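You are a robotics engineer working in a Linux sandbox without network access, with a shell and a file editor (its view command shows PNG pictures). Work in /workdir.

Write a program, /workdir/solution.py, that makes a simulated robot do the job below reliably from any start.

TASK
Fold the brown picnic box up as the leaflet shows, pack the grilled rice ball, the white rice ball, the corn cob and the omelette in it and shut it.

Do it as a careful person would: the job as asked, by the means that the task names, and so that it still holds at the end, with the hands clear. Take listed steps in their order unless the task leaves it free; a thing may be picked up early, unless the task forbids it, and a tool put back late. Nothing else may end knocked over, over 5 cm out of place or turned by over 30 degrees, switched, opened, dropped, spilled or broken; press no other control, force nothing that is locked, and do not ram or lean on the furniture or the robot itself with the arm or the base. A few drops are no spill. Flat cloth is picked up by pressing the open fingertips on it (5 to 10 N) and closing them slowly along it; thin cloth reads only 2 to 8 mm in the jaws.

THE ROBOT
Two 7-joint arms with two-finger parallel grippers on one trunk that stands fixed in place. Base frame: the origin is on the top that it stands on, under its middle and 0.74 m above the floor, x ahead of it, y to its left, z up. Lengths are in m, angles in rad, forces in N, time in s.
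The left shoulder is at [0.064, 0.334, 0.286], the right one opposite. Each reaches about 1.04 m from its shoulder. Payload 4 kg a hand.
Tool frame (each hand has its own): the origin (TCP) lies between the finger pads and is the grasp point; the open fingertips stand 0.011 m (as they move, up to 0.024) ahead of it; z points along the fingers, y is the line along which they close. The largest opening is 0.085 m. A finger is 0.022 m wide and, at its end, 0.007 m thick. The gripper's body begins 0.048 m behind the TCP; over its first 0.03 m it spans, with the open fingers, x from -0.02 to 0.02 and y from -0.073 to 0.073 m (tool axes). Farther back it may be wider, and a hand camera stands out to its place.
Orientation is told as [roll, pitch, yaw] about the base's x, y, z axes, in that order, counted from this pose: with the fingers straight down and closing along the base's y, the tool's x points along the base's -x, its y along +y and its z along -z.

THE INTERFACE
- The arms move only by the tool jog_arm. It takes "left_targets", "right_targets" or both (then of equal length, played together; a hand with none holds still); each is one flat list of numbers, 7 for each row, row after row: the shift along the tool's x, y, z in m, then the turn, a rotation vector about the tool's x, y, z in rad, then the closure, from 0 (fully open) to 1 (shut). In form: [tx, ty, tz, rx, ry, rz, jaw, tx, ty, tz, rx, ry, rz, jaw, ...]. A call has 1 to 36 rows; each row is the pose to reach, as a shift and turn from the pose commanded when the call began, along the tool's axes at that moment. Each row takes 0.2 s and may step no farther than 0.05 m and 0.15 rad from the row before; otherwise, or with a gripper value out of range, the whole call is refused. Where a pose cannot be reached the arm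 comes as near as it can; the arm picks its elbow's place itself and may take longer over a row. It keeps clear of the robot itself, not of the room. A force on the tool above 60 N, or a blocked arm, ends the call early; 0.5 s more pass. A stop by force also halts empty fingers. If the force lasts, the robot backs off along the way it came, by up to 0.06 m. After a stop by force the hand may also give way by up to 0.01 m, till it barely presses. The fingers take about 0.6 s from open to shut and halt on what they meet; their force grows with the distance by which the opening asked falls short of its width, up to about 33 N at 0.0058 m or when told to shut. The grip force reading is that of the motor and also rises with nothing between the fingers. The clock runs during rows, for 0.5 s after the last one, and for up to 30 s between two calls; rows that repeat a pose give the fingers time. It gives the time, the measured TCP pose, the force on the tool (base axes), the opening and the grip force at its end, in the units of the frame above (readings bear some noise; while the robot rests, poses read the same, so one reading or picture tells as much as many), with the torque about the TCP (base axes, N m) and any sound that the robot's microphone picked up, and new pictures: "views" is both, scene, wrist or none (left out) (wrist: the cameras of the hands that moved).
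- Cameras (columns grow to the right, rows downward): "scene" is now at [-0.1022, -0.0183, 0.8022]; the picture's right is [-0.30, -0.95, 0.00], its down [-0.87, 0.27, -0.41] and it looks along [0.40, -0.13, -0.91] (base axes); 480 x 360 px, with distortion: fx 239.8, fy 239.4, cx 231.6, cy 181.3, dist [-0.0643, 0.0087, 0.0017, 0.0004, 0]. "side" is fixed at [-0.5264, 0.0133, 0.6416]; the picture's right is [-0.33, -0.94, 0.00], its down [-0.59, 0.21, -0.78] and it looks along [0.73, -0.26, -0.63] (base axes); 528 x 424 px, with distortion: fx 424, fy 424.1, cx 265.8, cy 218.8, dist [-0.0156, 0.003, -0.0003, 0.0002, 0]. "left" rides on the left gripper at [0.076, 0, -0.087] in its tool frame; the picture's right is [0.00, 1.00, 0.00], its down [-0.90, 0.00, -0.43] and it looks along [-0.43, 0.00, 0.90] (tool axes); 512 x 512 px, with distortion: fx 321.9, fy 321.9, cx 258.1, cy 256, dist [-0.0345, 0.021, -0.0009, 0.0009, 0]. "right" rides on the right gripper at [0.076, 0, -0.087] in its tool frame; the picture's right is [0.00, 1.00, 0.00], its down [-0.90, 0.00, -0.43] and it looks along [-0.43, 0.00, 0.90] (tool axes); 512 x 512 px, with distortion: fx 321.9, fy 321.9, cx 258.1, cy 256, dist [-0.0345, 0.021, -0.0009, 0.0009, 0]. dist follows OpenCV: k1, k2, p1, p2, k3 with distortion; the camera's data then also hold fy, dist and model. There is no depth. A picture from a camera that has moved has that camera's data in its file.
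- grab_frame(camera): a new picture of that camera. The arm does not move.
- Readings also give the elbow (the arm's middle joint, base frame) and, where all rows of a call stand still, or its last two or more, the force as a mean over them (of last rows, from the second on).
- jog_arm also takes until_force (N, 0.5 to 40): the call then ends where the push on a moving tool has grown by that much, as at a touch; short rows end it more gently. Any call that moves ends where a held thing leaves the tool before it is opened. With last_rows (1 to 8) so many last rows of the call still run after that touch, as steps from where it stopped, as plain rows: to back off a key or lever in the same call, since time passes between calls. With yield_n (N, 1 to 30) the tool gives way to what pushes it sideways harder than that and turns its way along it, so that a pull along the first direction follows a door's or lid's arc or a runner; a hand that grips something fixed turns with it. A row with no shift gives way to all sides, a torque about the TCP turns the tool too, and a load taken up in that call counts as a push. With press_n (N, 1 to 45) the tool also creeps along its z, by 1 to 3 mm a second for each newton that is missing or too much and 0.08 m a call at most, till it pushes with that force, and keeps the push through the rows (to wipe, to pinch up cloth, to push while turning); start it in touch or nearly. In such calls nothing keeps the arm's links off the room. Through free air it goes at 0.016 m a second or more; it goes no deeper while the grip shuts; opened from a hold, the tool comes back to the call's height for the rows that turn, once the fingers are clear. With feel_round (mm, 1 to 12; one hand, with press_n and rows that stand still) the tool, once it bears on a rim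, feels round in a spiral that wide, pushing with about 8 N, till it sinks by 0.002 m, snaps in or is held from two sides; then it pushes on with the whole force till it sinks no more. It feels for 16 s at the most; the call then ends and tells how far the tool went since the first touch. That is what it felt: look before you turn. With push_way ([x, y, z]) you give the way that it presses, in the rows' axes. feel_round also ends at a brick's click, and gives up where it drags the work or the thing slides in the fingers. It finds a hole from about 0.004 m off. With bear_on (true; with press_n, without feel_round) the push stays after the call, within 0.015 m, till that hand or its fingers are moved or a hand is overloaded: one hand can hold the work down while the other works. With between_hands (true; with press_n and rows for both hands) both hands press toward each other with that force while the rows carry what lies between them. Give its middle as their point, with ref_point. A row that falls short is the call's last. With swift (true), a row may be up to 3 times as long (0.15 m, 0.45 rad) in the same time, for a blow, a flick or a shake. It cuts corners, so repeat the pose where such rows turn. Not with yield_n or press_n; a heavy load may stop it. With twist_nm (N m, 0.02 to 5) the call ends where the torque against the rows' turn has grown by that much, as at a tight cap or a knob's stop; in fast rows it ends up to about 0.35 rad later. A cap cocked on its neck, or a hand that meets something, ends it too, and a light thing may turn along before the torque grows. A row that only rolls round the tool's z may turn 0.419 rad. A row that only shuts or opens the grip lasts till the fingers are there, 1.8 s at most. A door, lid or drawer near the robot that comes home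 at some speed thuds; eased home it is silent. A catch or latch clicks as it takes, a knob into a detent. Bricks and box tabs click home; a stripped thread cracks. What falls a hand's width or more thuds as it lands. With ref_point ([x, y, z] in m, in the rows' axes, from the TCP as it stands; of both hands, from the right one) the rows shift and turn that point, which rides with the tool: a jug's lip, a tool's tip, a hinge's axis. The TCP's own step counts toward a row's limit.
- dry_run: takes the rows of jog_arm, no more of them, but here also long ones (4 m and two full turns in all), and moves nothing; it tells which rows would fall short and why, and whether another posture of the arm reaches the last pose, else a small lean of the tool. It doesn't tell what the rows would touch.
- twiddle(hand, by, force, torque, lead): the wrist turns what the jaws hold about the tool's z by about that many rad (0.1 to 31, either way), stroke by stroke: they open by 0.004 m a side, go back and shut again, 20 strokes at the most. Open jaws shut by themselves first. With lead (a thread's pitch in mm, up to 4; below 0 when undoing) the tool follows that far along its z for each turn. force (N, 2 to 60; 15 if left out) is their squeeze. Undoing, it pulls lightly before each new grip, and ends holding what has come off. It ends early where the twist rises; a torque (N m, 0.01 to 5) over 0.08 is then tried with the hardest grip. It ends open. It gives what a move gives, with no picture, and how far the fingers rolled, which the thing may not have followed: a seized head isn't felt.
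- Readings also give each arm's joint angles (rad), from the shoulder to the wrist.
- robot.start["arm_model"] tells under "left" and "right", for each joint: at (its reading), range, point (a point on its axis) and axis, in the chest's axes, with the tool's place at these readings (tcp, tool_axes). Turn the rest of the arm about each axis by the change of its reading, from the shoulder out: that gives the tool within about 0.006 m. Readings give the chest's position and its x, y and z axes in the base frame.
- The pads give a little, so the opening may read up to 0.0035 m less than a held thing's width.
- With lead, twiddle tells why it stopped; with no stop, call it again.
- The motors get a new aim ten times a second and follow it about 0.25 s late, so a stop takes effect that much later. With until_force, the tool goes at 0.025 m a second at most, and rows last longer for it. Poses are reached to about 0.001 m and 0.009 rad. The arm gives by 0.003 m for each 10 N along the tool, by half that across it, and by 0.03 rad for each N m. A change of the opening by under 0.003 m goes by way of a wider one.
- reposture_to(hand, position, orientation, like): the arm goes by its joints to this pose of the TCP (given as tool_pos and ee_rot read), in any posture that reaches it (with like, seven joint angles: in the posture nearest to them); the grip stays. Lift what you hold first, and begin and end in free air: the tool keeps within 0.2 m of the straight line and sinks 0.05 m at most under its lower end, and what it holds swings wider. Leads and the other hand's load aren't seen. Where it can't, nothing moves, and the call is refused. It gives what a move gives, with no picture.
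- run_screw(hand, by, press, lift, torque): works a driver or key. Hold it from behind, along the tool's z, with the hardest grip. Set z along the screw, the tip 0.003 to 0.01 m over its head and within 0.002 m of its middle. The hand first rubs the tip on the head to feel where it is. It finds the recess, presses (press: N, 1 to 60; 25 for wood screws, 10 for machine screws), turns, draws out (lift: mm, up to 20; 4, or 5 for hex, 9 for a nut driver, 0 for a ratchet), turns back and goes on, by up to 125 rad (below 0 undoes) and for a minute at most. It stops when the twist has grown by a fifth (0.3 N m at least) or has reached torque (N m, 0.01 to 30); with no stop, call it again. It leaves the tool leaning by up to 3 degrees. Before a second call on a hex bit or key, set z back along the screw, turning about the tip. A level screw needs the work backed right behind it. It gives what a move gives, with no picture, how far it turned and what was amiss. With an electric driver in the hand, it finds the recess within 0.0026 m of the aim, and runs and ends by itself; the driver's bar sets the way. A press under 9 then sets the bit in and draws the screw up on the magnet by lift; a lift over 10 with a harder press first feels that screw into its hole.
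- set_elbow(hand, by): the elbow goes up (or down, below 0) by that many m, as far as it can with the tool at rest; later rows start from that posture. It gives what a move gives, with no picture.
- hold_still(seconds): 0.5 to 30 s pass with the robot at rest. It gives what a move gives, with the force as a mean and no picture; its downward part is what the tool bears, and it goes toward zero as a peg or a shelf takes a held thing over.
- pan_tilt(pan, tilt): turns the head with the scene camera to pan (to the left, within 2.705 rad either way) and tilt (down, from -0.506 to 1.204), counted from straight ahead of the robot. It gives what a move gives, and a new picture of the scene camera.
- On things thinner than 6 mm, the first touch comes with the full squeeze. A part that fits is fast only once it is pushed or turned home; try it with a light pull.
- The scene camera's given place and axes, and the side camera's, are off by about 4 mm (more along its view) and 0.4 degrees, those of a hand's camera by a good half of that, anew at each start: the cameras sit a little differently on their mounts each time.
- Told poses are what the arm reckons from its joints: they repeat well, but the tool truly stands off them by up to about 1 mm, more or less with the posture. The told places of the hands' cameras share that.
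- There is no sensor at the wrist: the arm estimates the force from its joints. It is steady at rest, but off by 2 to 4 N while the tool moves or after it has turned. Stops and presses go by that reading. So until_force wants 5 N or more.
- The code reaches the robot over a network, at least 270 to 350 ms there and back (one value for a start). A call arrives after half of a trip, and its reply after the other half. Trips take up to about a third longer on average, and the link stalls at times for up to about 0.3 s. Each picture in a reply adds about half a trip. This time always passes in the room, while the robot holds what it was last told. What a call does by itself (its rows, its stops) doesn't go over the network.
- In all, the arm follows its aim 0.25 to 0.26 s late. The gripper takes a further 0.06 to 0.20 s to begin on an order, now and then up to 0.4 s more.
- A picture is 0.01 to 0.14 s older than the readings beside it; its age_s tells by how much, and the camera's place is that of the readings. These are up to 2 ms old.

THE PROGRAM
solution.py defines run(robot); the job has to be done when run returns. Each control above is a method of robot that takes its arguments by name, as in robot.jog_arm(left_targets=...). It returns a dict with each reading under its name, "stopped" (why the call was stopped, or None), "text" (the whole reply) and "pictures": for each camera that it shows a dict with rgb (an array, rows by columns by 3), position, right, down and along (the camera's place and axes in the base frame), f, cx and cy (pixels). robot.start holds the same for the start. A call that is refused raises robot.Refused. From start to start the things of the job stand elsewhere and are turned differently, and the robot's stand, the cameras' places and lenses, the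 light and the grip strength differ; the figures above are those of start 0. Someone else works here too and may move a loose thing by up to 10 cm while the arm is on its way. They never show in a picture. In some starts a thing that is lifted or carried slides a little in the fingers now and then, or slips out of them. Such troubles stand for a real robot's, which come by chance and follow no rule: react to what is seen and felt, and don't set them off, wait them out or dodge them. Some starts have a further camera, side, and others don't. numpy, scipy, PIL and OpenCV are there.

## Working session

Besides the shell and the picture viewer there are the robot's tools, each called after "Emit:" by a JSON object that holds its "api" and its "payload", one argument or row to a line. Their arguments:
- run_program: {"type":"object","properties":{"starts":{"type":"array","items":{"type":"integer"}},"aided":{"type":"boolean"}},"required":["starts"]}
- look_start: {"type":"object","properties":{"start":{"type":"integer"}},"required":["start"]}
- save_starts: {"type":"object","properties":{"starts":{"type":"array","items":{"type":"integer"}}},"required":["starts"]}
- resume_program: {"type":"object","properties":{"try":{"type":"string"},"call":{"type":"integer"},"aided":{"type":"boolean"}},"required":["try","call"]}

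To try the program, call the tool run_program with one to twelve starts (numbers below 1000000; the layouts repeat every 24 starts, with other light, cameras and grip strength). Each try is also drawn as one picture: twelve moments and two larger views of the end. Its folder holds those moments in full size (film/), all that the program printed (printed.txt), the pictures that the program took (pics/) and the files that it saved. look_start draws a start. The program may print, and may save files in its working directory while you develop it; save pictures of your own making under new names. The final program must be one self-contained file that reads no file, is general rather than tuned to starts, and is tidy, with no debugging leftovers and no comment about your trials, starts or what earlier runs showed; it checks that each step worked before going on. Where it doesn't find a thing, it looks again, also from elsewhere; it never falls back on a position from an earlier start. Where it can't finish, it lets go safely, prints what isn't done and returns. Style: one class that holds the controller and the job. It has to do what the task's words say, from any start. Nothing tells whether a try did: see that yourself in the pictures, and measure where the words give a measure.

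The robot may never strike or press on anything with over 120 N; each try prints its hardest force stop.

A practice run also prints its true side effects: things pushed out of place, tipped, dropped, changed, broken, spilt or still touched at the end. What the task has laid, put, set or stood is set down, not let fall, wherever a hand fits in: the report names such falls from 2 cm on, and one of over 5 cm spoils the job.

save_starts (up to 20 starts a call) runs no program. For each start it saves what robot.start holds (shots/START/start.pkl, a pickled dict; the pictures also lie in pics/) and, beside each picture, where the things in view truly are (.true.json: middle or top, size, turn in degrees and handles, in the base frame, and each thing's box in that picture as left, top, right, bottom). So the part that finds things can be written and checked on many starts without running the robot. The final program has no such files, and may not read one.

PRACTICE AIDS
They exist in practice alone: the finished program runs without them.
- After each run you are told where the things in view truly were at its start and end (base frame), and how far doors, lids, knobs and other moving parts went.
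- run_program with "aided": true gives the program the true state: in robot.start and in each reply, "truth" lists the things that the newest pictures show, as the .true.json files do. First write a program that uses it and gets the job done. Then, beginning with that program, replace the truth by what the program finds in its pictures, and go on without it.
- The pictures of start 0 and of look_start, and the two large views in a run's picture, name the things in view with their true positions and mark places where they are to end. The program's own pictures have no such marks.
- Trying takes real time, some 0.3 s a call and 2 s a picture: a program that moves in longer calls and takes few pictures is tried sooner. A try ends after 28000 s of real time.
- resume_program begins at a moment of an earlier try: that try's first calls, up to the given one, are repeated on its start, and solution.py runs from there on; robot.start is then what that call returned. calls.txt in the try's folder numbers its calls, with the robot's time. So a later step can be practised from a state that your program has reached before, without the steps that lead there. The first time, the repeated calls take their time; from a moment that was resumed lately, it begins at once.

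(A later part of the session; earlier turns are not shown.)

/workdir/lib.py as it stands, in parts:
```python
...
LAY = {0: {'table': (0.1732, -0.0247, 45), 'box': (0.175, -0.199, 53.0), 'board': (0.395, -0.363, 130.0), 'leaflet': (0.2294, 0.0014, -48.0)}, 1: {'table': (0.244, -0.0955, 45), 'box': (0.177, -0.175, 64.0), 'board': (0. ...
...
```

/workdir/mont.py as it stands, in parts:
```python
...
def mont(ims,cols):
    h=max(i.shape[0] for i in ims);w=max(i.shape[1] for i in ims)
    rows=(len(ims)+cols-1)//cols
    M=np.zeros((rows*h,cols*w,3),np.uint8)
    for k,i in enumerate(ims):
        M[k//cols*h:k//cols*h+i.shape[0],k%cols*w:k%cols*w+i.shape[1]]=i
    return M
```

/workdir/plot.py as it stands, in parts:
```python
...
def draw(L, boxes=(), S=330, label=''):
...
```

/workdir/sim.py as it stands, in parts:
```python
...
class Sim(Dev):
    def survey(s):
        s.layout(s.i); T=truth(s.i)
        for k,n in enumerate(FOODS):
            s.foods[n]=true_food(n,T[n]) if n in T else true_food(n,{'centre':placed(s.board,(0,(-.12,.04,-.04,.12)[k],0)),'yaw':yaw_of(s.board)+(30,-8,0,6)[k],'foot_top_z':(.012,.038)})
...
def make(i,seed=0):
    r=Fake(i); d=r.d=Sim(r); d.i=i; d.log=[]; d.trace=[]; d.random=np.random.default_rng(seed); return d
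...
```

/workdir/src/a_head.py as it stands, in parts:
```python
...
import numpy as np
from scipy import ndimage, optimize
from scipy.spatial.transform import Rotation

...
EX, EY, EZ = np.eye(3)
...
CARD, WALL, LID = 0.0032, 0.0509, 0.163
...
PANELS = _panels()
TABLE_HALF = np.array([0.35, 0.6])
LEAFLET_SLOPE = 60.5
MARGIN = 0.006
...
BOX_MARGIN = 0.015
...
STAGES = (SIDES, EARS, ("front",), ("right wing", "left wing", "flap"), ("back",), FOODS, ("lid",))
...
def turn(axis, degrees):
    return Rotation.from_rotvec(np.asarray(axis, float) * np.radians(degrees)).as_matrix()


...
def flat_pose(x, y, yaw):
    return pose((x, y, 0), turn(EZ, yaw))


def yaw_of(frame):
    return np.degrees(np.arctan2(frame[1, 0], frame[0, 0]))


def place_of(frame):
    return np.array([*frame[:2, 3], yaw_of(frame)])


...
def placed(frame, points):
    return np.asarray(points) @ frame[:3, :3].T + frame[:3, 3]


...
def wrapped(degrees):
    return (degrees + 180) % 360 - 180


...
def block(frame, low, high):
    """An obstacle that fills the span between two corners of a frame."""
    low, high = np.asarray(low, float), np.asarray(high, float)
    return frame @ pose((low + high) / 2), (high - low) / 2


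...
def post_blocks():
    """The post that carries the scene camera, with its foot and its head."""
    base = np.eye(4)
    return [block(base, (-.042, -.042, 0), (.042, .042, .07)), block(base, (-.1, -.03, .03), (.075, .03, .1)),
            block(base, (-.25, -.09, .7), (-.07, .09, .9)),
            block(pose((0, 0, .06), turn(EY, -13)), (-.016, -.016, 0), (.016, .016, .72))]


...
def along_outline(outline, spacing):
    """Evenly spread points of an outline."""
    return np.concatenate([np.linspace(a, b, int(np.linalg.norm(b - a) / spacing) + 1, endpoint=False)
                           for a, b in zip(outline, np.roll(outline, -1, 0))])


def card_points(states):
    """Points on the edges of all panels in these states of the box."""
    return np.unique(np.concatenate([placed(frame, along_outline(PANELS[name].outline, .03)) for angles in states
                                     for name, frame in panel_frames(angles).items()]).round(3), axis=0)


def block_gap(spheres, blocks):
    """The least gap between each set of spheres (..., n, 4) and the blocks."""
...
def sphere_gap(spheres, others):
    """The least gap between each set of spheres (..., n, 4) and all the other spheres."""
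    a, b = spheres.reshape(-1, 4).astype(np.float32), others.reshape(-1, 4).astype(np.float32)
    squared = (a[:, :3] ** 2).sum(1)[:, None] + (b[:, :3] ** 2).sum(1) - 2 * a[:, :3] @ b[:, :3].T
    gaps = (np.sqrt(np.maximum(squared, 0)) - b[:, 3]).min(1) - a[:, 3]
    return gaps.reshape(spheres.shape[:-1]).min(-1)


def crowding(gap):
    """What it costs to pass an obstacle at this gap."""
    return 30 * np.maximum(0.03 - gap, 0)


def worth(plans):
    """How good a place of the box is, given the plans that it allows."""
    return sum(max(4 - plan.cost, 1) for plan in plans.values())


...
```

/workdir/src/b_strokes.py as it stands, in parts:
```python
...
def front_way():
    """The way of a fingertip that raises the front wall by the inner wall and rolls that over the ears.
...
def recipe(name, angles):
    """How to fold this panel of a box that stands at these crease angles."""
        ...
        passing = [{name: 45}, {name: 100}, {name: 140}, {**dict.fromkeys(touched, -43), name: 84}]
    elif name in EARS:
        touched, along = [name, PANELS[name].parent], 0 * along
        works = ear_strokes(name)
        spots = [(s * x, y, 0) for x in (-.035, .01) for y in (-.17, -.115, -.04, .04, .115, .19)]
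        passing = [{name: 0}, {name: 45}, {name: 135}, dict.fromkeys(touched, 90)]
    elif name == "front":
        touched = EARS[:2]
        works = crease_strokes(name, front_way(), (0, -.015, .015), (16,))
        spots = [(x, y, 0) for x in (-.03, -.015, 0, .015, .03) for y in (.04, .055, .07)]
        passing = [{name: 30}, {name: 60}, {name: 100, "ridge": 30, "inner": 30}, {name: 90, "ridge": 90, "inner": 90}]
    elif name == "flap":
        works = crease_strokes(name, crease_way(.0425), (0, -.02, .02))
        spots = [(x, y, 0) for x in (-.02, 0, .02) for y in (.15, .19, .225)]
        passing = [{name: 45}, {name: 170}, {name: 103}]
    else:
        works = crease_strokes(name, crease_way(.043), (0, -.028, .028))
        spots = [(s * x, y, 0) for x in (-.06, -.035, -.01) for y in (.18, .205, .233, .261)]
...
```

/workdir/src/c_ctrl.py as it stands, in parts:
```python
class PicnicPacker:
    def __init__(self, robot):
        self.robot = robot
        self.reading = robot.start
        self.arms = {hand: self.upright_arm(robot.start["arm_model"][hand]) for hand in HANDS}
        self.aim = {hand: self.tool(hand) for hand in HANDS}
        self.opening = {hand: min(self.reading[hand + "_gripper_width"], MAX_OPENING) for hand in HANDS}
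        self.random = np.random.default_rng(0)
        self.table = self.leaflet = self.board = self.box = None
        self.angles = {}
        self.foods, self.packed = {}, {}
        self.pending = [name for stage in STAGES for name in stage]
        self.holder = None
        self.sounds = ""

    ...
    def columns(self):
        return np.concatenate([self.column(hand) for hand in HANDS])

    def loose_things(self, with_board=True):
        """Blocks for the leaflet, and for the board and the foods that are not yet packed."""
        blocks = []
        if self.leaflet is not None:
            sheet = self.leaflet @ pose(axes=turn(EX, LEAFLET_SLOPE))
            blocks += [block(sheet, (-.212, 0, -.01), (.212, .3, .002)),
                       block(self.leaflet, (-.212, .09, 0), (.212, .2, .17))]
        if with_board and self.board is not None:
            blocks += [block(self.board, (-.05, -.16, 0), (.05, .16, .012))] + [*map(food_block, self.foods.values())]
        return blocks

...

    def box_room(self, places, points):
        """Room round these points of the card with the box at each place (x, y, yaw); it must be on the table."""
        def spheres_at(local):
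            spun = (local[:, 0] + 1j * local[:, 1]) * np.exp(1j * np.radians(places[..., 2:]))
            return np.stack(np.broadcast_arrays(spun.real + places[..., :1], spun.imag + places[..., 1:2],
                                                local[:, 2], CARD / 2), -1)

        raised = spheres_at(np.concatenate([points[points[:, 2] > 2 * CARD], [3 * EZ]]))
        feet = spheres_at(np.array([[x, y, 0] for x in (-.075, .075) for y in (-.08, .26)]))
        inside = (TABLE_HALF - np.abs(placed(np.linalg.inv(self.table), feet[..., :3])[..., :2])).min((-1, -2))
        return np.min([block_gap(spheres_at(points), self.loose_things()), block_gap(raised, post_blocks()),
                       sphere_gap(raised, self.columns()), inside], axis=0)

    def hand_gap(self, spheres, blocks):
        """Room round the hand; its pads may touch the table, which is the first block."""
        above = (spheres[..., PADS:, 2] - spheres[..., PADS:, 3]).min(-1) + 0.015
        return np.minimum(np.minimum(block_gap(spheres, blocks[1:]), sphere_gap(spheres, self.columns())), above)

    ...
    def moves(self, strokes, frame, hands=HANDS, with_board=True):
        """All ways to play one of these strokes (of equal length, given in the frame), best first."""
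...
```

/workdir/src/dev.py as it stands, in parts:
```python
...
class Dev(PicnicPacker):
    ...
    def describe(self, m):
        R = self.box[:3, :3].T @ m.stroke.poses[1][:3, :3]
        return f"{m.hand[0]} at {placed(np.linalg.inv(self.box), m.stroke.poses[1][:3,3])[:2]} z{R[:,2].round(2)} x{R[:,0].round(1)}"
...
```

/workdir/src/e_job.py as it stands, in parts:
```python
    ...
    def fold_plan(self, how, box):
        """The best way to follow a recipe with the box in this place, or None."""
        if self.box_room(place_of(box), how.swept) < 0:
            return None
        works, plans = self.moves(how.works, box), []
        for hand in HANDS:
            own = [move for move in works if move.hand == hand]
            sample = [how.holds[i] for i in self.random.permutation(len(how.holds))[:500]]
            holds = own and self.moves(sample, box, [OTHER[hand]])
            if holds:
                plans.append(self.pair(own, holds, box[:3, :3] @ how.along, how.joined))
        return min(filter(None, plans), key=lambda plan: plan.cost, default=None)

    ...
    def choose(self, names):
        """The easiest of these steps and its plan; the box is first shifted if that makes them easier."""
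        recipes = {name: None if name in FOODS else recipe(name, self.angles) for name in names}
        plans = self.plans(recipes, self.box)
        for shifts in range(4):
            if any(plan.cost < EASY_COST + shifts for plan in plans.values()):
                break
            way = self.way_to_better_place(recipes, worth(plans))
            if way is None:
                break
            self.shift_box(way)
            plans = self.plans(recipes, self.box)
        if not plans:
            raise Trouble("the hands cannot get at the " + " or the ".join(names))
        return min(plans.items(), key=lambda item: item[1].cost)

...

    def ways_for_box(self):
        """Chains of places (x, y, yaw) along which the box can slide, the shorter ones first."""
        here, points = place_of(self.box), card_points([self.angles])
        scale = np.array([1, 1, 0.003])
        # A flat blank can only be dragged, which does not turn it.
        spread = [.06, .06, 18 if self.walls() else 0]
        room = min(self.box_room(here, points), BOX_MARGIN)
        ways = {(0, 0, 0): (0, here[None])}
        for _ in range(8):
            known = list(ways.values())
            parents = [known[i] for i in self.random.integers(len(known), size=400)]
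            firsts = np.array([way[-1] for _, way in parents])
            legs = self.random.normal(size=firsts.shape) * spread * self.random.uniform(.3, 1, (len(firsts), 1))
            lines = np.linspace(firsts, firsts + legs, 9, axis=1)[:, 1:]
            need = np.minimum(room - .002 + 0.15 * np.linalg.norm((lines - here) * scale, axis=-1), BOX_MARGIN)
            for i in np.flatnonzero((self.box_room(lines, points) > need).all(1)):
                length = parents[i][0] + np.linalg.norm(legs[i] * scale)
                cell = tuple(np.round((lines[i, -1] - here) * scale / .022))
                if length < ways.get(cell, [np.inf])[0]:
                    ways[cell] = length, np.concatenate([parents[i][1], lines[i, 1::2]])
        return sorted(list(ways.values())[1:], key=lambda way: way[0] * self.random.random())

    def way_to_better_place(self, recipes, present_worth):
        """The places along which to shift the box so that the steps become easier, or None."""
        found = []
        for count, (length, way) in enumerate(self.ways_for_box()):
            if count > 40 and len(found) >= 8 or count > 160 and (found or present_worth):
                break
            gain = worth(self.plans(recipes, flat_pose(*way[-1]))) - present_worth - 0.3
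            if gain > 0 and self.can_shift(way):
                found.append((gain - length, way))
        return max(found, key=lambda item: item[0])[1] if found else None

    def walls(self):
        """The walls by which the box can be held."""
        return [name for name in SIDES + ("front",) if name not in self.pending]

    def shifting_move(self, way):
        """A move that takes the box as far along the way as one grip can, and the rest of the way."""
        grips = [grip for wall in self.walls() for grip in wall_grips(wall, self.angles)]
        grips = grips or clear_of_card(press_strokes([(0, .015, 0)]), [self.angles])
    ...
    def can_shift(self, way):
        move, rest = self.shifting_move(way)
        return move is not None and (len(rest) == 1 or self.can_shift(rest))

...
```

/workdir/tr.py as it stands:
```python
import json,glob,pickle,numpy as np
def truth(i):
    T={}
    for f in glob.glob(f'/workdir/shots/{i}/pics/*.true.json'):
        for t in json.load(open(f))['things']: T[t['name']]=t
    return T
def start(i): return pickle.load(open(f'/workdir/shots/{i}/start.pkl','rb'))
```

```bash
cd /workdir; sed -n '/^def run/,$p' runs/042_start5/solution.py | grep -n "centre" | cut -c1-260; export OMP_NUM_THREADS=1 OPENBLAS_NUM_THREADS=1; (python3 sim.py "[0,1,2,4,6,7,8,9,10,11,12]" > v/s1.txt 2>&1 &) ; (python3 sim.py "range(13,24)" > v/s2.txt 2>&1 &); sleep 570; cat v/s1.txt v/s2.txt | grep -v "^Stopped"
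```

```text
17:        d.truth(); t=d.T[name]; F=flat_pose(*t['centre'][:2],t['yaw'])
30:        if n in ('grilled rice ball','white rice ball','corn cob','omelette'): print(n,placed(np.linalg.inv(d.box),t['centre']),t['yaw']-yaw_of(d.box))
Trying again: the hands cannot get at the right wing.
0 ls:r1.8 > rs:l2.2 rbe:l0.3 rfe:r0.5 lbe:l0.7 lfe:r1.4 > fron:l1.2 flap:r1.2 > lw:l1.8 RECOVER | calls 139 t 78
1 rs:l1.2 > ls:r1.5 rfe:l0.5 lfe:r0.5 rbe:l0.7 > lbe:l0.2 > fron:r1.3 > rw:l1.5 > flap:l0.7 > lw:l1.0 > back:l0.3 cc:r0.2 wrb:r0.3 omel:r0.3 grb:r0.4 lid:r0.9 | calls 263 t 110
2 rs:r0.8 > ls:l0.8 rbe:l0.2 rfe:l0.6 lbe:l0.6 > lfe:l0.6 > fron:l1.7 flap:r1.2 > lw:l1.8 > > > > rw:l2.2 back:l0.2 wrb:r0.3 cc:r0.3 omel:l0.4 grb:r0.8 > lid:l0.8 | calls 302 t 123
4 rs:l0.8 > ls:r1.2 rbe:l0.1 lfe:r0.2 rfe:r0.2 > lbe:l0.6 fron:r1.1 rw:r1.3 > flap:l0.8 > lw:l1.3 back:r0.7 cc:r0.5 wrb:r0.6 grb:r0.7 omel:r0.6 lid:r0.8 | calls 235 t 64
6 ls:l0.7 > rs:r1.0 lbe:r0.3 lfe:l0.4 rbe:r0.9 > rfe:r0.3 > fron:l1.9 lw:r0.6 flap:l0.7 > rw:r1.3 back:l0.3 wrb:l0.9 omel:l0.9 grb:l1.2 cc:l1.1 lid:r0.9 | calls 247 t 112
Trying again: the hands cannot get at the front.
7 > ls:r0.7 > rs:l1.9 rfe:l0.6 lfe:r0.7 > lbe:r1.2 > rbe:r0.8 RECOVER | calls 132 t 52
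13 rs:l0.8 ls:r0.9 rbe:l0.1 lfe:r0.2 rfe:r0.2 > lbe:l0.4 > fron:r1.6 lw:l1.0 > flap:l0.4 > rw:l1.6 back:l0.9 cc:r0.1 grb:r0.3 wrb:r0.3 omel:r0.3 lid:r1.0 | calls 219 t 84
Trying again: the hands cannot get at the front.
14 > ls:l0.7 > > rs:r1.5 rfe:l1.2 lbe:r1.4 > lfe:l0.5 rbe:r0.4 RECOVER | calls 126 t 55
15 ls:r1.2 > rs:r1.7 rfe:r0.2 rbe:l0.1 lfe:r0.7 > lbe:l0.3 > fron:l1.3 flap:r0.7 > lw:l0.6 > rw:r1.5 back:l0.6 cc:r0.3 grb:r0.5 wrb:r0.5 omel:r0.5 lid:r1.1 | calls 246 t 126
Trying again: the hands cannot get at the front.
16 > rs:r0.7 > ls:r1.7 rfe:r0.6 lfe:r1.0 > lbe:l1.1 rbe:l0.9 RECOVER | calls 148 t 43
Trying again: the hands cannot get at the front.
17 rs:l0.8 > ls:l1.3 rbe:r0.7 lbe:l0.7 > lfe:r1.0 rfe:l1.5 RECOVER | calls 101 t 54
18 rs:l0.8 > ls:r1.0 lfe:r0.1 rbe:l0.2 rfe:r0.5 lbe:r0.9 fron:r1.0 flap:l0.7 > rw:r0.6 lw:l1.1 > back:l0.6 cc:r0.3 wrb:r0.3 grb:r0.3 omel:r0.3 lid:r1.0 | calls 210 t 73
```

```bash
cd /workdir; sleep 420; cat v/s1.txt v/s2.txt | grep -v "^Stopped" | grep -v "^Trying"| grep -E "^(8|9|10|11|12|19|2.) "; cat > pt.py <<'E'
from plot import *
import sys
ims=[]
for i in eval(sys.argv[1]):
    tr=pickle.load(open(f'v/trace{i}.pkl','rb')); n,p,a=tr[-1]
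    ims.append(draw(LAY[i],[(flat_pose(*p),a,(0,0,255))],label=f'{i} {n}',S=380))
cv2.imwrite('v/a.png',mont(ims,3))
E
python3 pt.py "[0,3,7,14,16,17,9,10,11]"
```

```text
8 > ls:l1.3 > rs:r1.9 lbe:l0.2 rfe:l0.5 > rbe:l0.2 lfe:r0.4 > fron:l1.6 flap:l1.1 > lw:l0.5 > rw:r1.6 back:r1.1 grb:l0.4 cc:r0.3 wrb:r0.6 omel:r0.5 lid:r0.9 | calls 262 t 146
9 > ls:r1.0 rs:l1.2 rbe:r0.1 lbe:r0.2 rfe:l0.5 > lfe:r0.5 > fron:l2.0 flap:r0.4 lw:r0.4 > rw:l1.5 back:r0.2 grb:l0.9 cc:l1.2 > wrb:l0.6 omel:r1.2 lid:r1.4 | calls 327 t 164
10 rs:r0.7 > ls:r1.3 rfe:l0.5 lfe:r1.0 lbe:r1.2 > rbe:r0.5 > fron:r1.2 flap:l0.4 lw:l1.3 > > rw:l1.6 back:l0.3 wrb:l0.6 omel:r0.6 cc:l1.0 grb:l1.4 > lid:l1.5 | calls 271 t 95
19 > rs:l0.8 > ls:r1.2 lfe:r0.4 rfe:r0.8 > lbe:l0.5 rbe:l0.7 > fron:l1.4 > lw:l0.7 > flap:l1.1 rw:r1.9 back:l0.7 cc:r0.4 wrb:r0.5 omel:r0.5 grb:r0.7 lid:r1.2 | calls 244 t 143
20 ls:r1.5 > > rs:l1.7 rfe:l0.3 rbe:l0.5 lbe:l0.7 lfe:r1.2 > fron:l1.7 flap:r1.2 > lw:l1.9 RECOVER | calls 156 t 100
21 rs:l0.6 > ls:r1.1 rfe:r0.1 lfe:r0.4 rbe:l0.6 > lbe:l0.2 > fron:l1.2 flap:r0.8 > lw:l1.1 > > rw:r2.0 > back:l0.4 wrb:r0.4 cc:r0.5 omel:r0.6 grb:r0.7 lid:r1.2 | calls 259 t 127
22 > rs:l1.4 > > ls:r1.8 rfe:r0.6 lfe:r0.7 lbe:l1.2 > rbe:l0.3 > fron:l1.4 flap:r0.6 > lw:l1.5 rw:r2.2 back:r1.3 wrb:r0.5 cc:r0.5 grb:r0.6 omel:r0.6 lid:r1.0 | calls 246 t 82Traceback (most recent call last):
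  File "/workdir/pt.py", line 5, in <module>
    tr=pickle.load(open(f'v/trace{i}.pkl','rb')); n,p,a=tr[-1]
                   ~~~~^^^^^^^^^^^^^^^^^^^^^^^^
FileNotFoundError: [Errno 2] No such file or directory: 'v/trace11.pkl'
```

View /workdir/v/a.png

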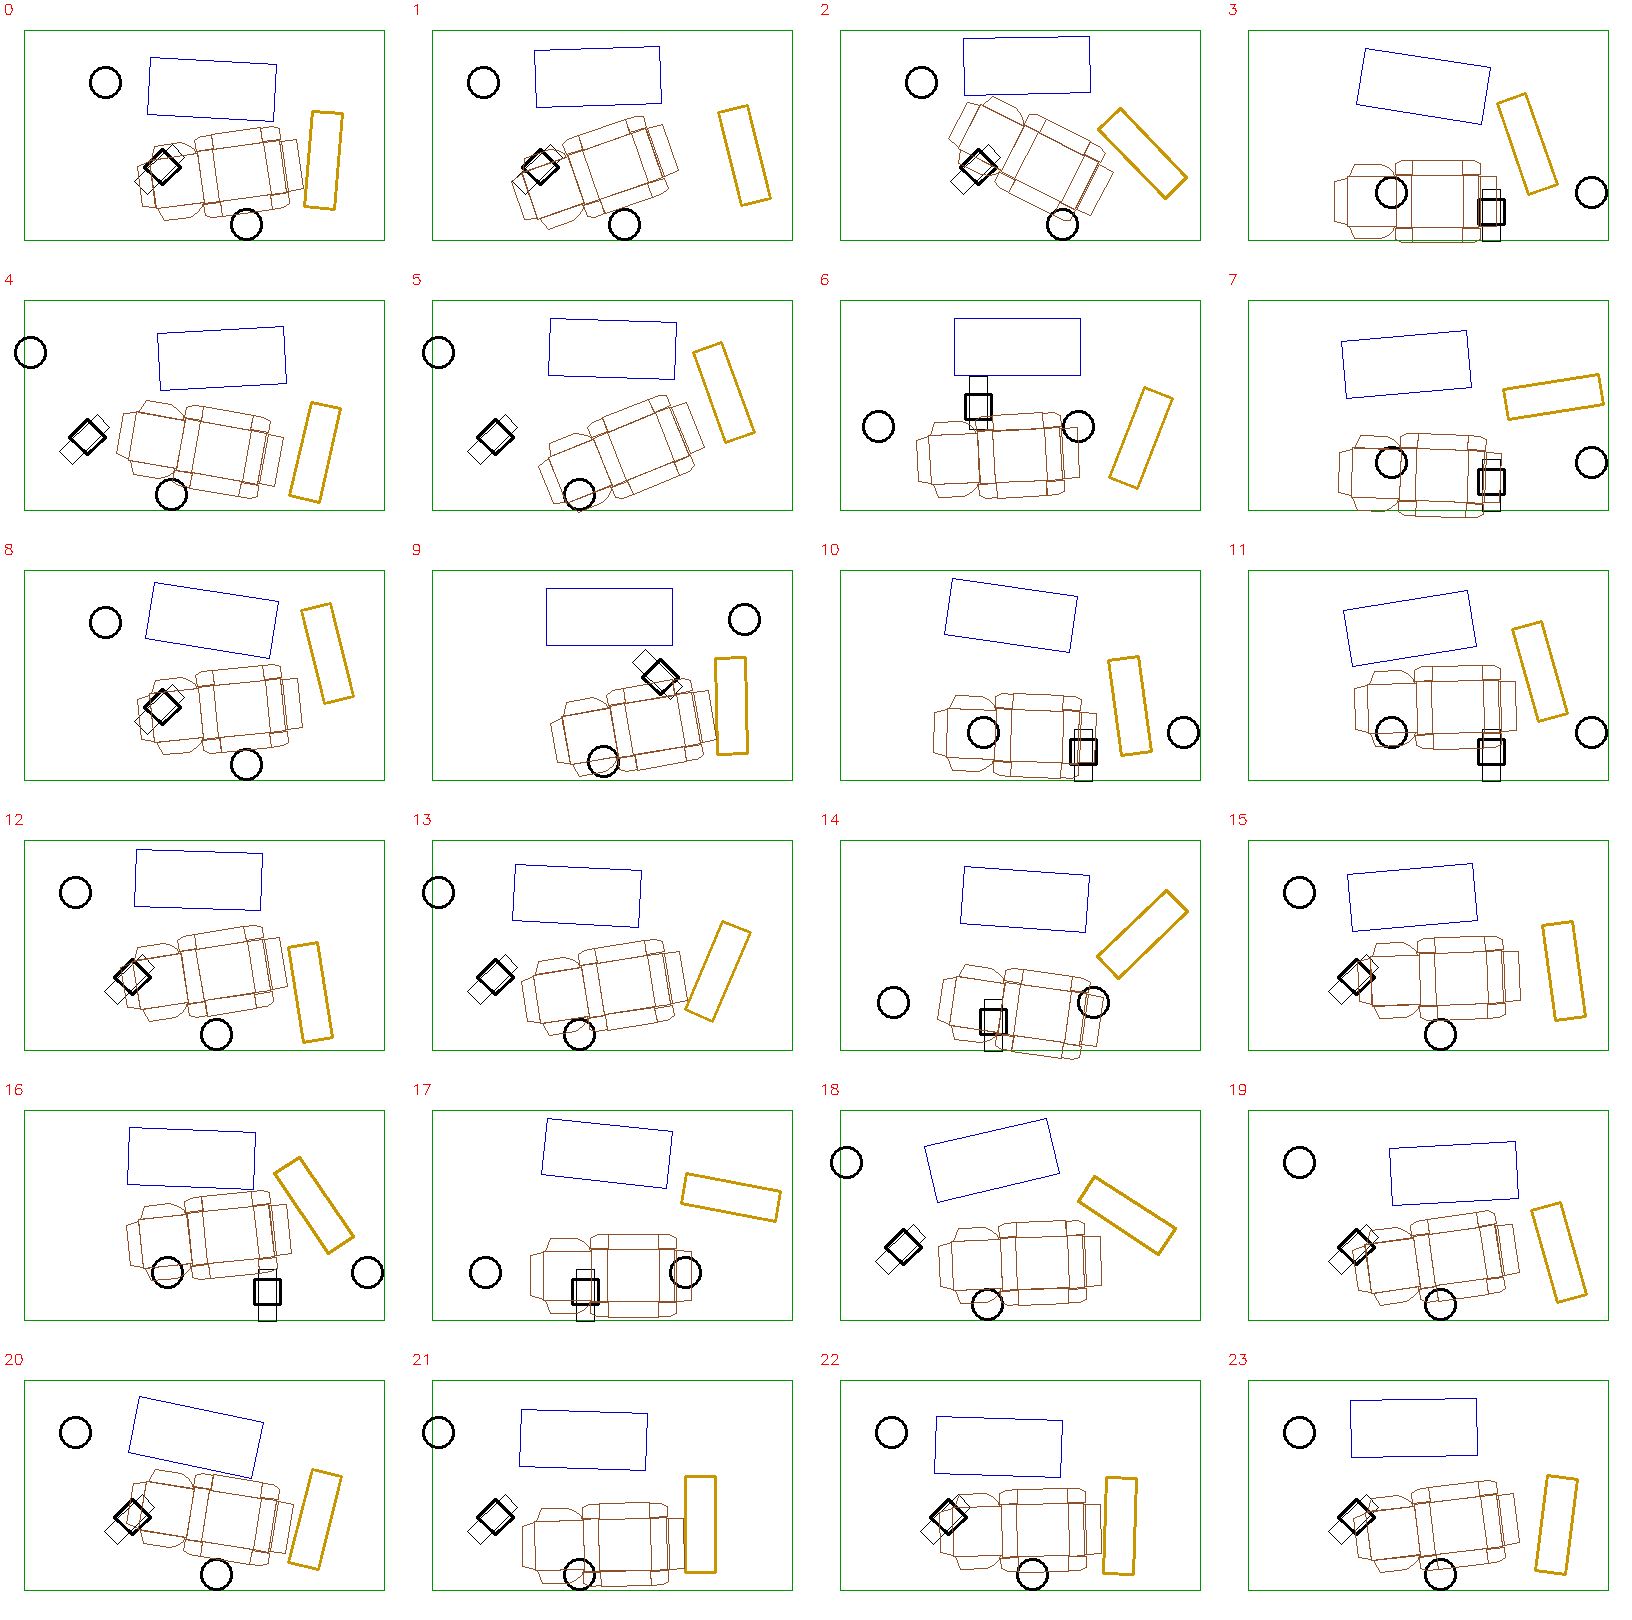

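```bash
cd /workdir; sleep 60; cat v/s1.txt v/s2.txt | grep -E "^(11|12|23) "; python3 pt.py "[0,3,7,14,16,17,20,10,11]" && echo ok
```

```text
11 > rs:r0.7 > ls:r1.0 lbe:l1.2 rfe:r1.5 > rbe:r0.9 lfe:l0.8 RECOVER | calls 120 t 61
12 rs:r1.2 ls:r1.5 rbe:l0.1 rfe:r0.1 lfe:r0.5 lbe:l1.2 > fron:l1.5 flap:l1.0 > rw:l1.6 > lw:l1.6 back:r0.9 wrb:r0.4 cc:r0.6 omel:r0.7 grb:r0.8 lid:r0.9 | calls 245 t 52
23 rs:l1.1 > ls:r1.8 rfe:r0.2 rbe:l0.2 lfe:r0.3 > lbe:l0.2 > fron:l1.3 > lw:l0.7 > flap:l1.0 > rw:l1.4 back:l0.4 cc:r0.2 wrb:r0.3 omel:r0.2 grb:r0.3 lid:r0.9 | calls 251 t 143
ok
```

View /workdir/v/a.png

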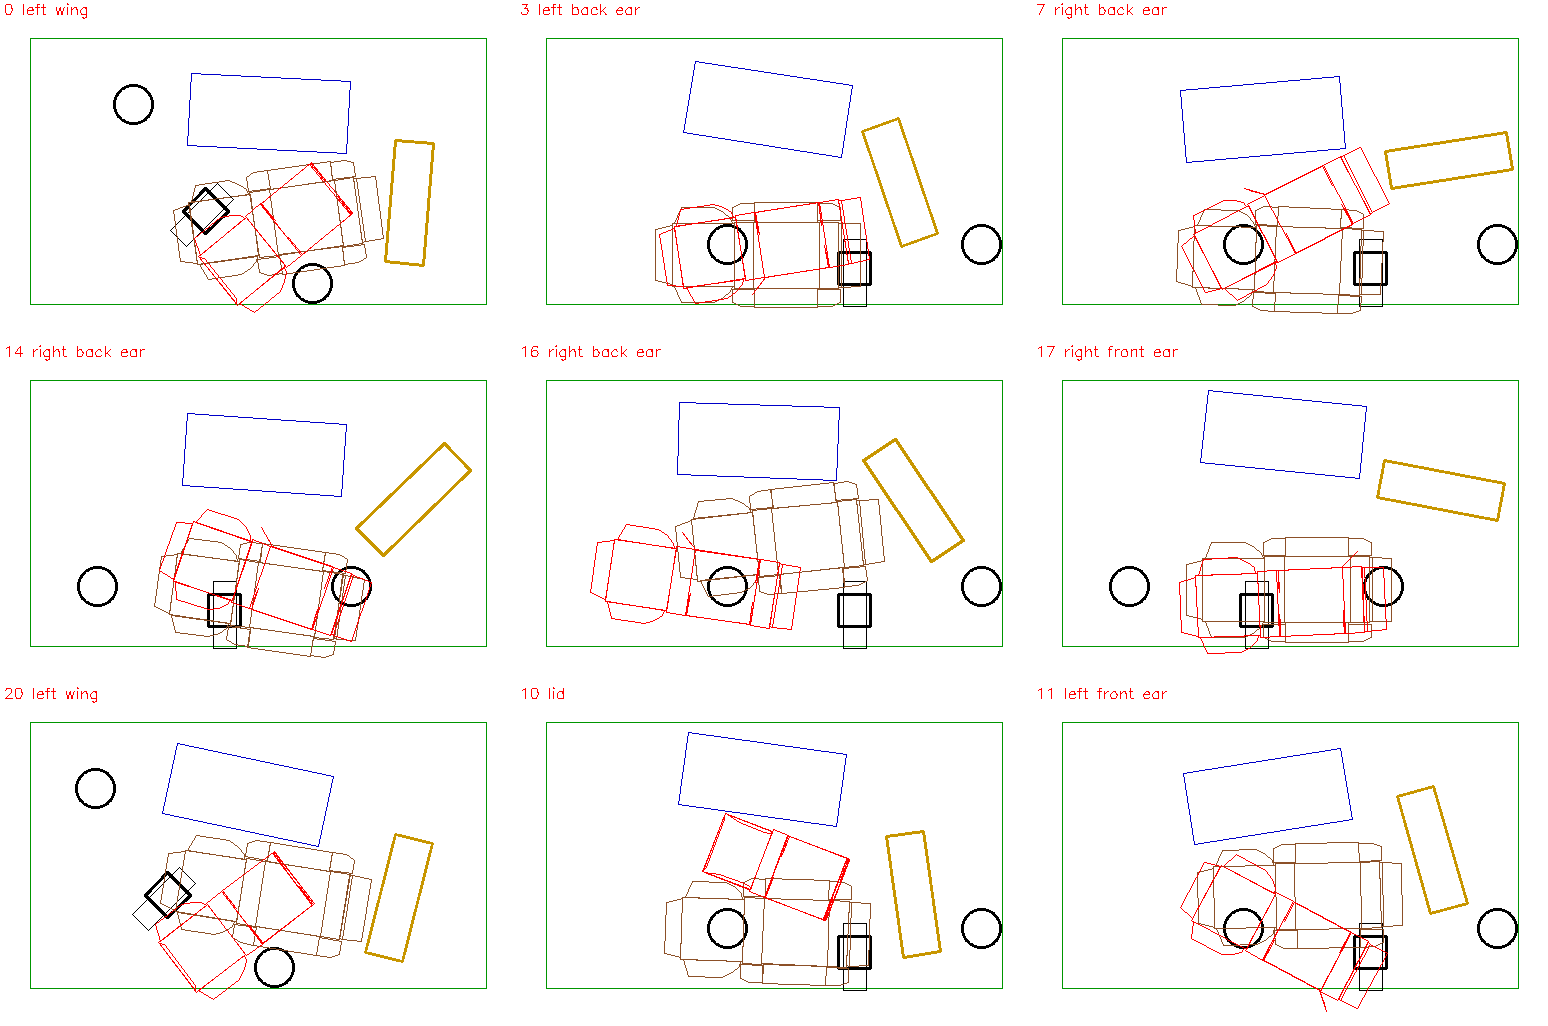

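```bash
cd /workdir; python3 - <<'E'
p='src/c_ctrl.py'; s=open(p).read()
a=s.index('    def box_room('); b=s.index('    def hand_gap(')
s=s[:a]+'''    def chart_table(self):
        """Chart the room that there is at each spot of the table: for flat card, for raised card, and to the edge."""
        cells = np.stack(np.meshgrid(CHART, CHART, 0, 0, indexing="ij"), -1)[:, :, 0]
        edge = (TABLE_HALF - np.abs(cells[:, :, 0, :2])).min(-1)
        cells[..., :3] = placed(self.table, cells[..., :3])
        flat = block_gap(cells, self.loose_things())
        cells[..., 2] = 0.04
        self.chart = np.array([flat, np.min([flat, block_gap(cells, post_blocks()), sphere_gap(cells, self.columns())], 0),
                               edge], np.float32)

    def box_room(self, spots, yaw, points):
        """Room round these points of the card with the box at each of the spots (x, y), turned by the yaw."""
        layer = np.append(points[:, 2] > 2 * CARD, np.full(len(FEET), 2))
        origins = ((spots - self.table[:2, 3]) @ self.table[:2, :2]).astype(np.float32)
        offsets = (np.concatenate([points, FEET]) @ turn(EZ, yaw - yaw_of(self.table)).T).astype(np.float32)
        row, column = (np.clip((origins[..., k, None] + offsets[:, k] - CHART[0]) / (CHART[1] - CHART[0]) + 0.5,
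                               0, len(CHART) - 1).astype(int) for k in (0, 1))
        return self.chart[layer, row, column].min(-1)

'''+s[b:]
s=s.replace('''block(self.leaflet, (-.212, .09, 0), (.212, .2, .17))]''','''block(self.leaflet, (-.212, .09, 0), (.212, .2, .17)),
                       block(self.leaflet, (-.212, 0, 0), (.212, .2, .001))]''')
s=s.replace("self.table = self.leaflet = self.board = self.box = None","self.table = self.leaflet = self.board = self.box = self.chart = None")
open(p,'w').write(s)
p='src/a_head.py'; s=open(p).read()
s=s.replace('LEAFLET_SLOPE =','''CHART = np.linspace(-0.8, 0.8, 321, dtype=np.float32)
FEET = np.array([[x, y, 0] for x in (-.075, .075) for y in (-.1, .27)])
LATTICE = np.array([0.014, 0.014, 4])
LEAFLET_SLOPE =''').replace('from scipy import ndimage, optimize\n','from scipy import ndimage, optimize, sparse\n')
s=s.replace('''def crowding(''','''def cheapest_ways(tolls, start):
    """The cost of reaching each cell of a lattice from the start, and the cell before it; the last axis is a ring."""
    index = np.arange(tolls.size).reshape(tolls.shape)
    links = []
    for step in list(itertools.product((-1, 0, 1), repeat=3))[:13]:
        costs = (tolls + np.roll(tolls, step, (0, 1, 2))) * np.linalg.norm(step) / 2
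        links.append([values[np.isfinite(costs)] for values in (costs, index, np.roll(index, step, (0, 1, 2)))])
    costs, firsts, lasts = map(np.concatenate, zip(*links))
    return sparse.csgraph.dijkstra(sparse.csr_matrix((costs, (firsts, lasts)), (tolls.size, tolls.size)), False,
                                   index[start], return_predecessors=True)


def crowding(''')
open(p,'w').write(s)
p='src/e_job.py'; s=open(p).read()
a=s.index('    def ways_for_box('); b=s.index('    def walls(')
s=s[:a]+'''    def ways_for_box(self):
        """Chains of places (x, y, yaw) along which the box can slide, with their costs; cheap ones tend to come first."""
        here, points = place_of(self.box), card_points([self.angles])
        middle = (36, 36, 45)
        places = here + (np.stack(np.indices((73, 73, 90)), -1) - middle) * LATTICE
        on_table = self.box_room(places[:, :, 0, :2], 0, FEET[:1]) > -0.36
        on_table[0], on_table[:, 0] = False, False

        def room_for(local):
            room = np.full(places.shape[:3], -1.0)
            room[on_table] = np.stack([self.box_room(places[on_table, 0, :2], yaw, local)
                                       for yaw in places[0, 0, :, 2]], -1)
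            return room

        room, steps = room_for(points), np.linalg.norm((places - here) / LATTICE, axis=-1)
        # Flat card passes under the robot's feet, but is better kept from them; the floor must not end under one.
        tolls = LATTICE[0] * np.where(room_for(points[::2] + EZ) > 0, 1.0, 2.0)
        tolls[room < np.minimum(room[middle] - 0.003 + 0.002 * steps, BOX_MARGIN)] = np.inf
        costs, before = cheapest_ways(tolls, middle)
        floor = np.concatenate([along_outline(PANELS["floor"].outline * share, .04) for share in (1, .4)])
        goals = np.flatnonzero(np.isfinite(costs) & (room_for(floor + EZ).ravel() > 0) & (costs > 0))
        for goal in goals[np.argsort((costs[goals] + 0.05) ** 2 * self.random.random(len(goals)))]:
            cells = [goal]
            while before[cells[-1]] >= 0:
                cells.append(before[cells[-1]])
            way = places.reshape(-1, 3)[cells[::-1]]
            way[:, 2] = np.unwrap(way[:, 2], period=360)
            yield costs[goal], np.concatenate([way[:-1:2], way[-1:]])

    def way_to_better_place(self, recipes, present_worth):
        """The places along which to shift the box so that the steps become easier, or None."""
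        found = []
        for count, (cost, way) in enumerate(itertools.islice(self.ways_for_box(), 4000)):
            if count > 40 and len(found) >= 8 or count > (150 if present_worth else 500) and (found or present_worth):
                break
            gain = worth(self.plans(recipes, flat_pose(*way[-1]))) - present_worth - 0.3
            if gain > 0 and self.can_shift(way):
                found.append((gain - cost, way))
        return max(found, key=lambda item: item[0])[1] if found else None

'''+s[b:]
s=s.replace('if self.box_room(place_of(box), how.swept) < 0:','if self.box_room(box[:2, 3], yaw_of(box), how.swept) < MARGIN:')
s=s.replace('''        plans = self.plans(recipes, self.box)
        for shifts''','''        self.chart_table()
        plans = self.plans(recipes, self.box)
        for shifts''')
s=s.replace('''        on_table = self.box_room(places[:, :, 0, :2], 0, FEET[:1]) > -0.36
''','''        on_table = (np.abs((places[:, :, 0, :2] - self.table[:2, 3]) @ self.table[:2, :2]) < TABLE_HALF).all(-1)
''')
open(p,'w').write(s)
E
./mk; cat > t4.py <<'E'
from sim import *
from plot import draw,mont
ims=[]
for i,name in eval(sys.argv[1]):
    d=make(i); d.survey(); d.chart_table()
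    for n in [x for st in STAGES for x in st]:
        if n==name: break
        d.angles=recipe(n,d.angles).result
    how=recipe(name,d.angles); pts=card_points([d.angles]); r=np.random.default_rng(0); good=[];nv=nw=0; t=time.time()
    while nv<700:
        p=placed(d.table,(*(r.uniform(-1,1,2)*TABLE_HALF),0))[:2]; yaw=r.uniform(-180,180)
        if d.box_room(p,yaw,pts)<.015: continue
        nv+=1; B=flat_pose(*p,yaw); nw+=d.box_room(p,yaw,how.swept)>.006 and bool(d.moves(how.works,B)); pl=d.fold_plan(how,B)
        if pl: good.append((abs(wrapped(yaw-yaw_of(d.box))),pl.cost,B))
    good.sort(key=lambda g:g[0]); print(i,name,len(how.works),len(how.holds),nv,nw,len(good),[(round(g[0]),round(float(g[1]),1)) for g in good[:8]],round(time.time()-t))
    ims.append(draw(LAY[i],[(g[2],d.angles,c) for g,c in zip(good,[(0,0,255),(255,0,255),(0,160,0)])],label=f'{i} {name}',S=330))
cv2.imwrite('v/a.png',mont(ims,3))
E
python3 t4.py "[(3,'front'),(7,'front'),(11,'front'),(14,'front'),(16,'front'),(17,'front'),(0,'right wing'),(20,'right wing'),(22,'right wing')]"
```

```text
Still running in the background as job /tmp/bash_jobs.1000/03f48de338a0 (pid 4876).
```

```bash
cd /workdir; cat /tmp/bash_jobs.1000/03f48de338a0/stdout; kill -- -$(cat /tmp/bash_jobs.1000/03f48de338a0/pid); python3 - <<'E'
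from sim import *
d=make(3); d.survey(); t=time.time(); d.chart_table(); print(time.time()-t, d.chart.shape, d.chart.max((1,2)), d.chart.min((1,2)))
pts=card_points([{}]); print(len(pts)); print(d.box_room(d.box[:2,3],0,pts))
E
```

```text
0.04828953742980957 (3, 321, 321) [1.061 0.858 0.35 ] [ 0.    -0.032 -0.45 ]
195
0.055000015
```

```bash
cd /workdir; export OMP_NUM_THREADS=1 OPENBLAS_NUM_THREADS=1; sed -i 's/while nv<700:/while nv<600 and time.time()-t<25:/' t4.py; timeout 500 python3 -u t4.py "[(3,'front'),(7,'front'),(11,'front'),(14,'front'),(16,'front'),(17,'front'),(0,'right wing'),(20,'right wing'),(22,'right wing')]"
```

```text
3 front 18 373 259 157 5 [(148, 1.2), (159, 1.8), (161, 2.1), (176, 1.7), (179, 2.5)] 25
7 front 18 373 225 135 0 [] 25
11 front 18 373 254 157 0 [] 25
14 front 18 373 185 83 37 [(7, 1.5), (13, 1.4), (16, 1.4), (19, 1.2), (29, 1.8), (30, 1.6), (34, 1.7), (38, 1.8)] 25
16 front 18 373 254 155 10 [(154, 1.2), (155, 2.2), (165, 1.8), (165, 2.3), (167, 2.2), (173, 2.6), (175, 2.2), (178, 1.6)] 25
17 front 18 373 91 53 22 [(12, 1.3), (12, 1.3), (19, 1.3), (22, 1.3), (24, 1.2), (37, 1.6), (38, 1.5), (46, 1.9)] 25
0 right wing 84 2986 153 75 69 [(23, 0.8), (23, 0.7), (38, 1.8), (39, 0.8), (39, 0.8), (44, 1.8), (46, 0.8), (48, 1.0)] 25
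20 right wing 84 2986 188 77 71 [(0, 1.7), (2, 1.7), (4, 1.9), (6, 1.6), (10, 1.1), (11, 1.1), (15, 1.2), (15, 2.0)] 25
22 right wing 84 2986 159 80 61 [(22, 1.8), (23, 1.9), (24, 1.7), (27, 2.4), (35, 2.4), (69, 0.7), (74, 0.6), (76, 0.8)] 25
```

View /workdir/v/a.png

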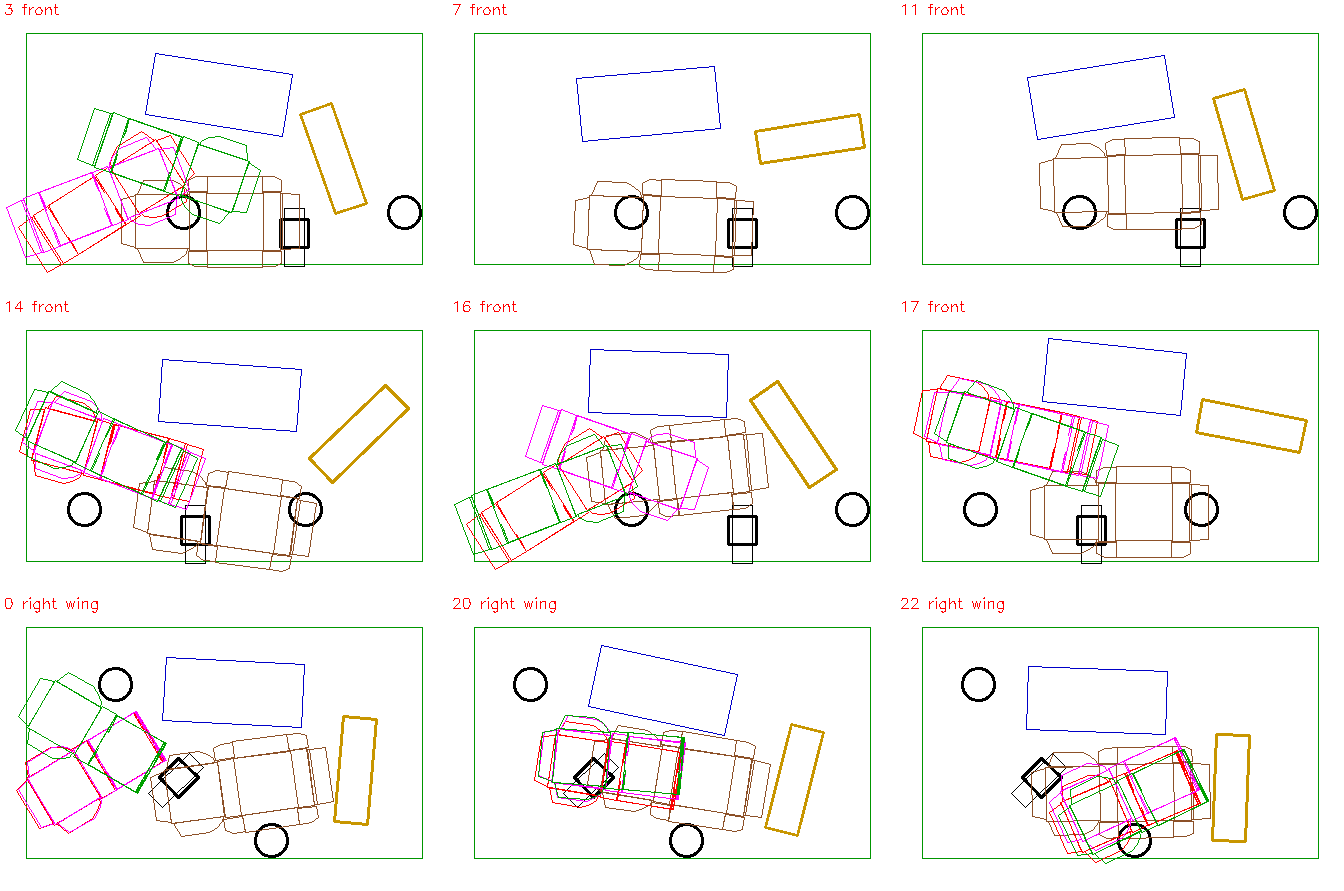

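```bash
cd /workdir; export OMP_NUM_THREADS=1 OPENBLAS_NUM_THREADS=1; python3 - <<'E'
p='src/b_strokes.py'; s=open(p).read()
s=s.replace("front_way(), (0, -.015, .015), (16,))","front_way(), (0, -.018, .018, -.036, .036), (16,))")
s=s.replace("for x in (-.03, -.015, 0, .015, .03) for y in (.04, .055, .07)]","for x in (-.036, -.018, 0, .018, .036) for y in (.04, .055, .07)]")
open(p,'w').write(s)
E
./mk; cat > t4.py <<'E'
from sim import *
from plot import draw,mont
ims=[]
for i,name in eval(sys.argv[1]):
    d=make(i); d.survey(); d.chart_table()
    for n in [x for st in STAGES for x in st]:
        if n==name: break
        d.angles=recipe(n,d.angles).result
    how=recipe(name,d.angles); pts=card_points([d.angles]); r=np.random.default_rng(0); good=[];nv=nw=0; t=time.time()
    P=np.concatenate([np.c_[p,np.full(len(p),y)] for y in yaw_of(d.box)+np.arange(-70,70,2) for p in [d.box[:2,3]+r.uniform(-.25,.25,(600,2))] for p in [p[(d.box_room(p,y,pts)>.012)&(d.box_room(p,y,how.swept)>.006)]]]); r.shuffle(P); B0=d.box
    for p in P:
        if time.time()-t>40: break
        nv+=1; B=flat_pose(*p); pl=d.fold_plan(how,B)
        if pl: d.box=B; good.append((pl.cost,d.describe(pl.work),B,d.describe(pl.hold))); d.box=B0
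    good.sort(key=lambda g:g[0]); print(i,name,len(how.works),len(how.holds),len(P),nv,len(good))
    for g in good[:2]: print('    ',round(g[0],1),g[1],g[3])
    ims.append(draw(LAY[i],[(g[2],d.angles,c) for g,c in zip(good,[(0,0,255),(255,0,255),(0,160,0)])],label=f'{i} {name}',S=280))
cv2.imwrite('v/a.png',mont(ims,3))
E
timeout 500 python3 -u t4.py "[(3,'front'),(7,'front'),(11,'front'),(14,'front'),(16,'front'),(17,'front')]"
```

```text
3 front 38 317 104 104 6
     1.4 r at [ 0.006 -0.207] z[-0.24 -0.27 -0.93] x[-0.  -1.   0.3] l at [0.    0.088] z[ 0.   -0.74 -0.67] x[-0.  -0.7  0.7]
     1.5 r at [ 0.    -0.207] z[-0.   -0.28 -0.96] x[-0.  -1.   0.3] l at [0.    0.088] z[ 0.   -0.74 -0.67] x[-0.  -0.7  0.7]
7 front 38 317 74 74 0
11 front 38 317 290 147 0
14 front 38 317 111 101 0
16 front 38 317 390 139 18
     1.3 r at [ 0.006 -0.207] z[-0.24 -0.27 -0.93] x[-0.  -1.   0.3] l at [0.    0.088] z[ 0.   -0.74 -0.67] x[-0.  -0.7  0.7]
     1.3 r at [ 0.006 -0.207] z[-0.24 -0.27 -0.93] x[-0.  -1.   0.3] l at [0.    0.088] z[ 0.   -0.74 -0.67] x[-0.  -0.7  0.7]
17 front 38 317 608 106 6
     1.6 r at [ 0.    -0.207] z[-0.   -0.28 -0.96] x[-0.  -1.   0.3] l at [0.    0.088] z[ 0.   -0.74 -0.67] x[ 0.   0.7 -0.7]
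     1.6 r at [-0.    -0.207] z[ 0.   -0.28 -0.96] x[-0.  -1.   0.3] l at [0.    0.088] z[ 0.   -0.74 -0.67] x[ 1. -0.  0.]
```

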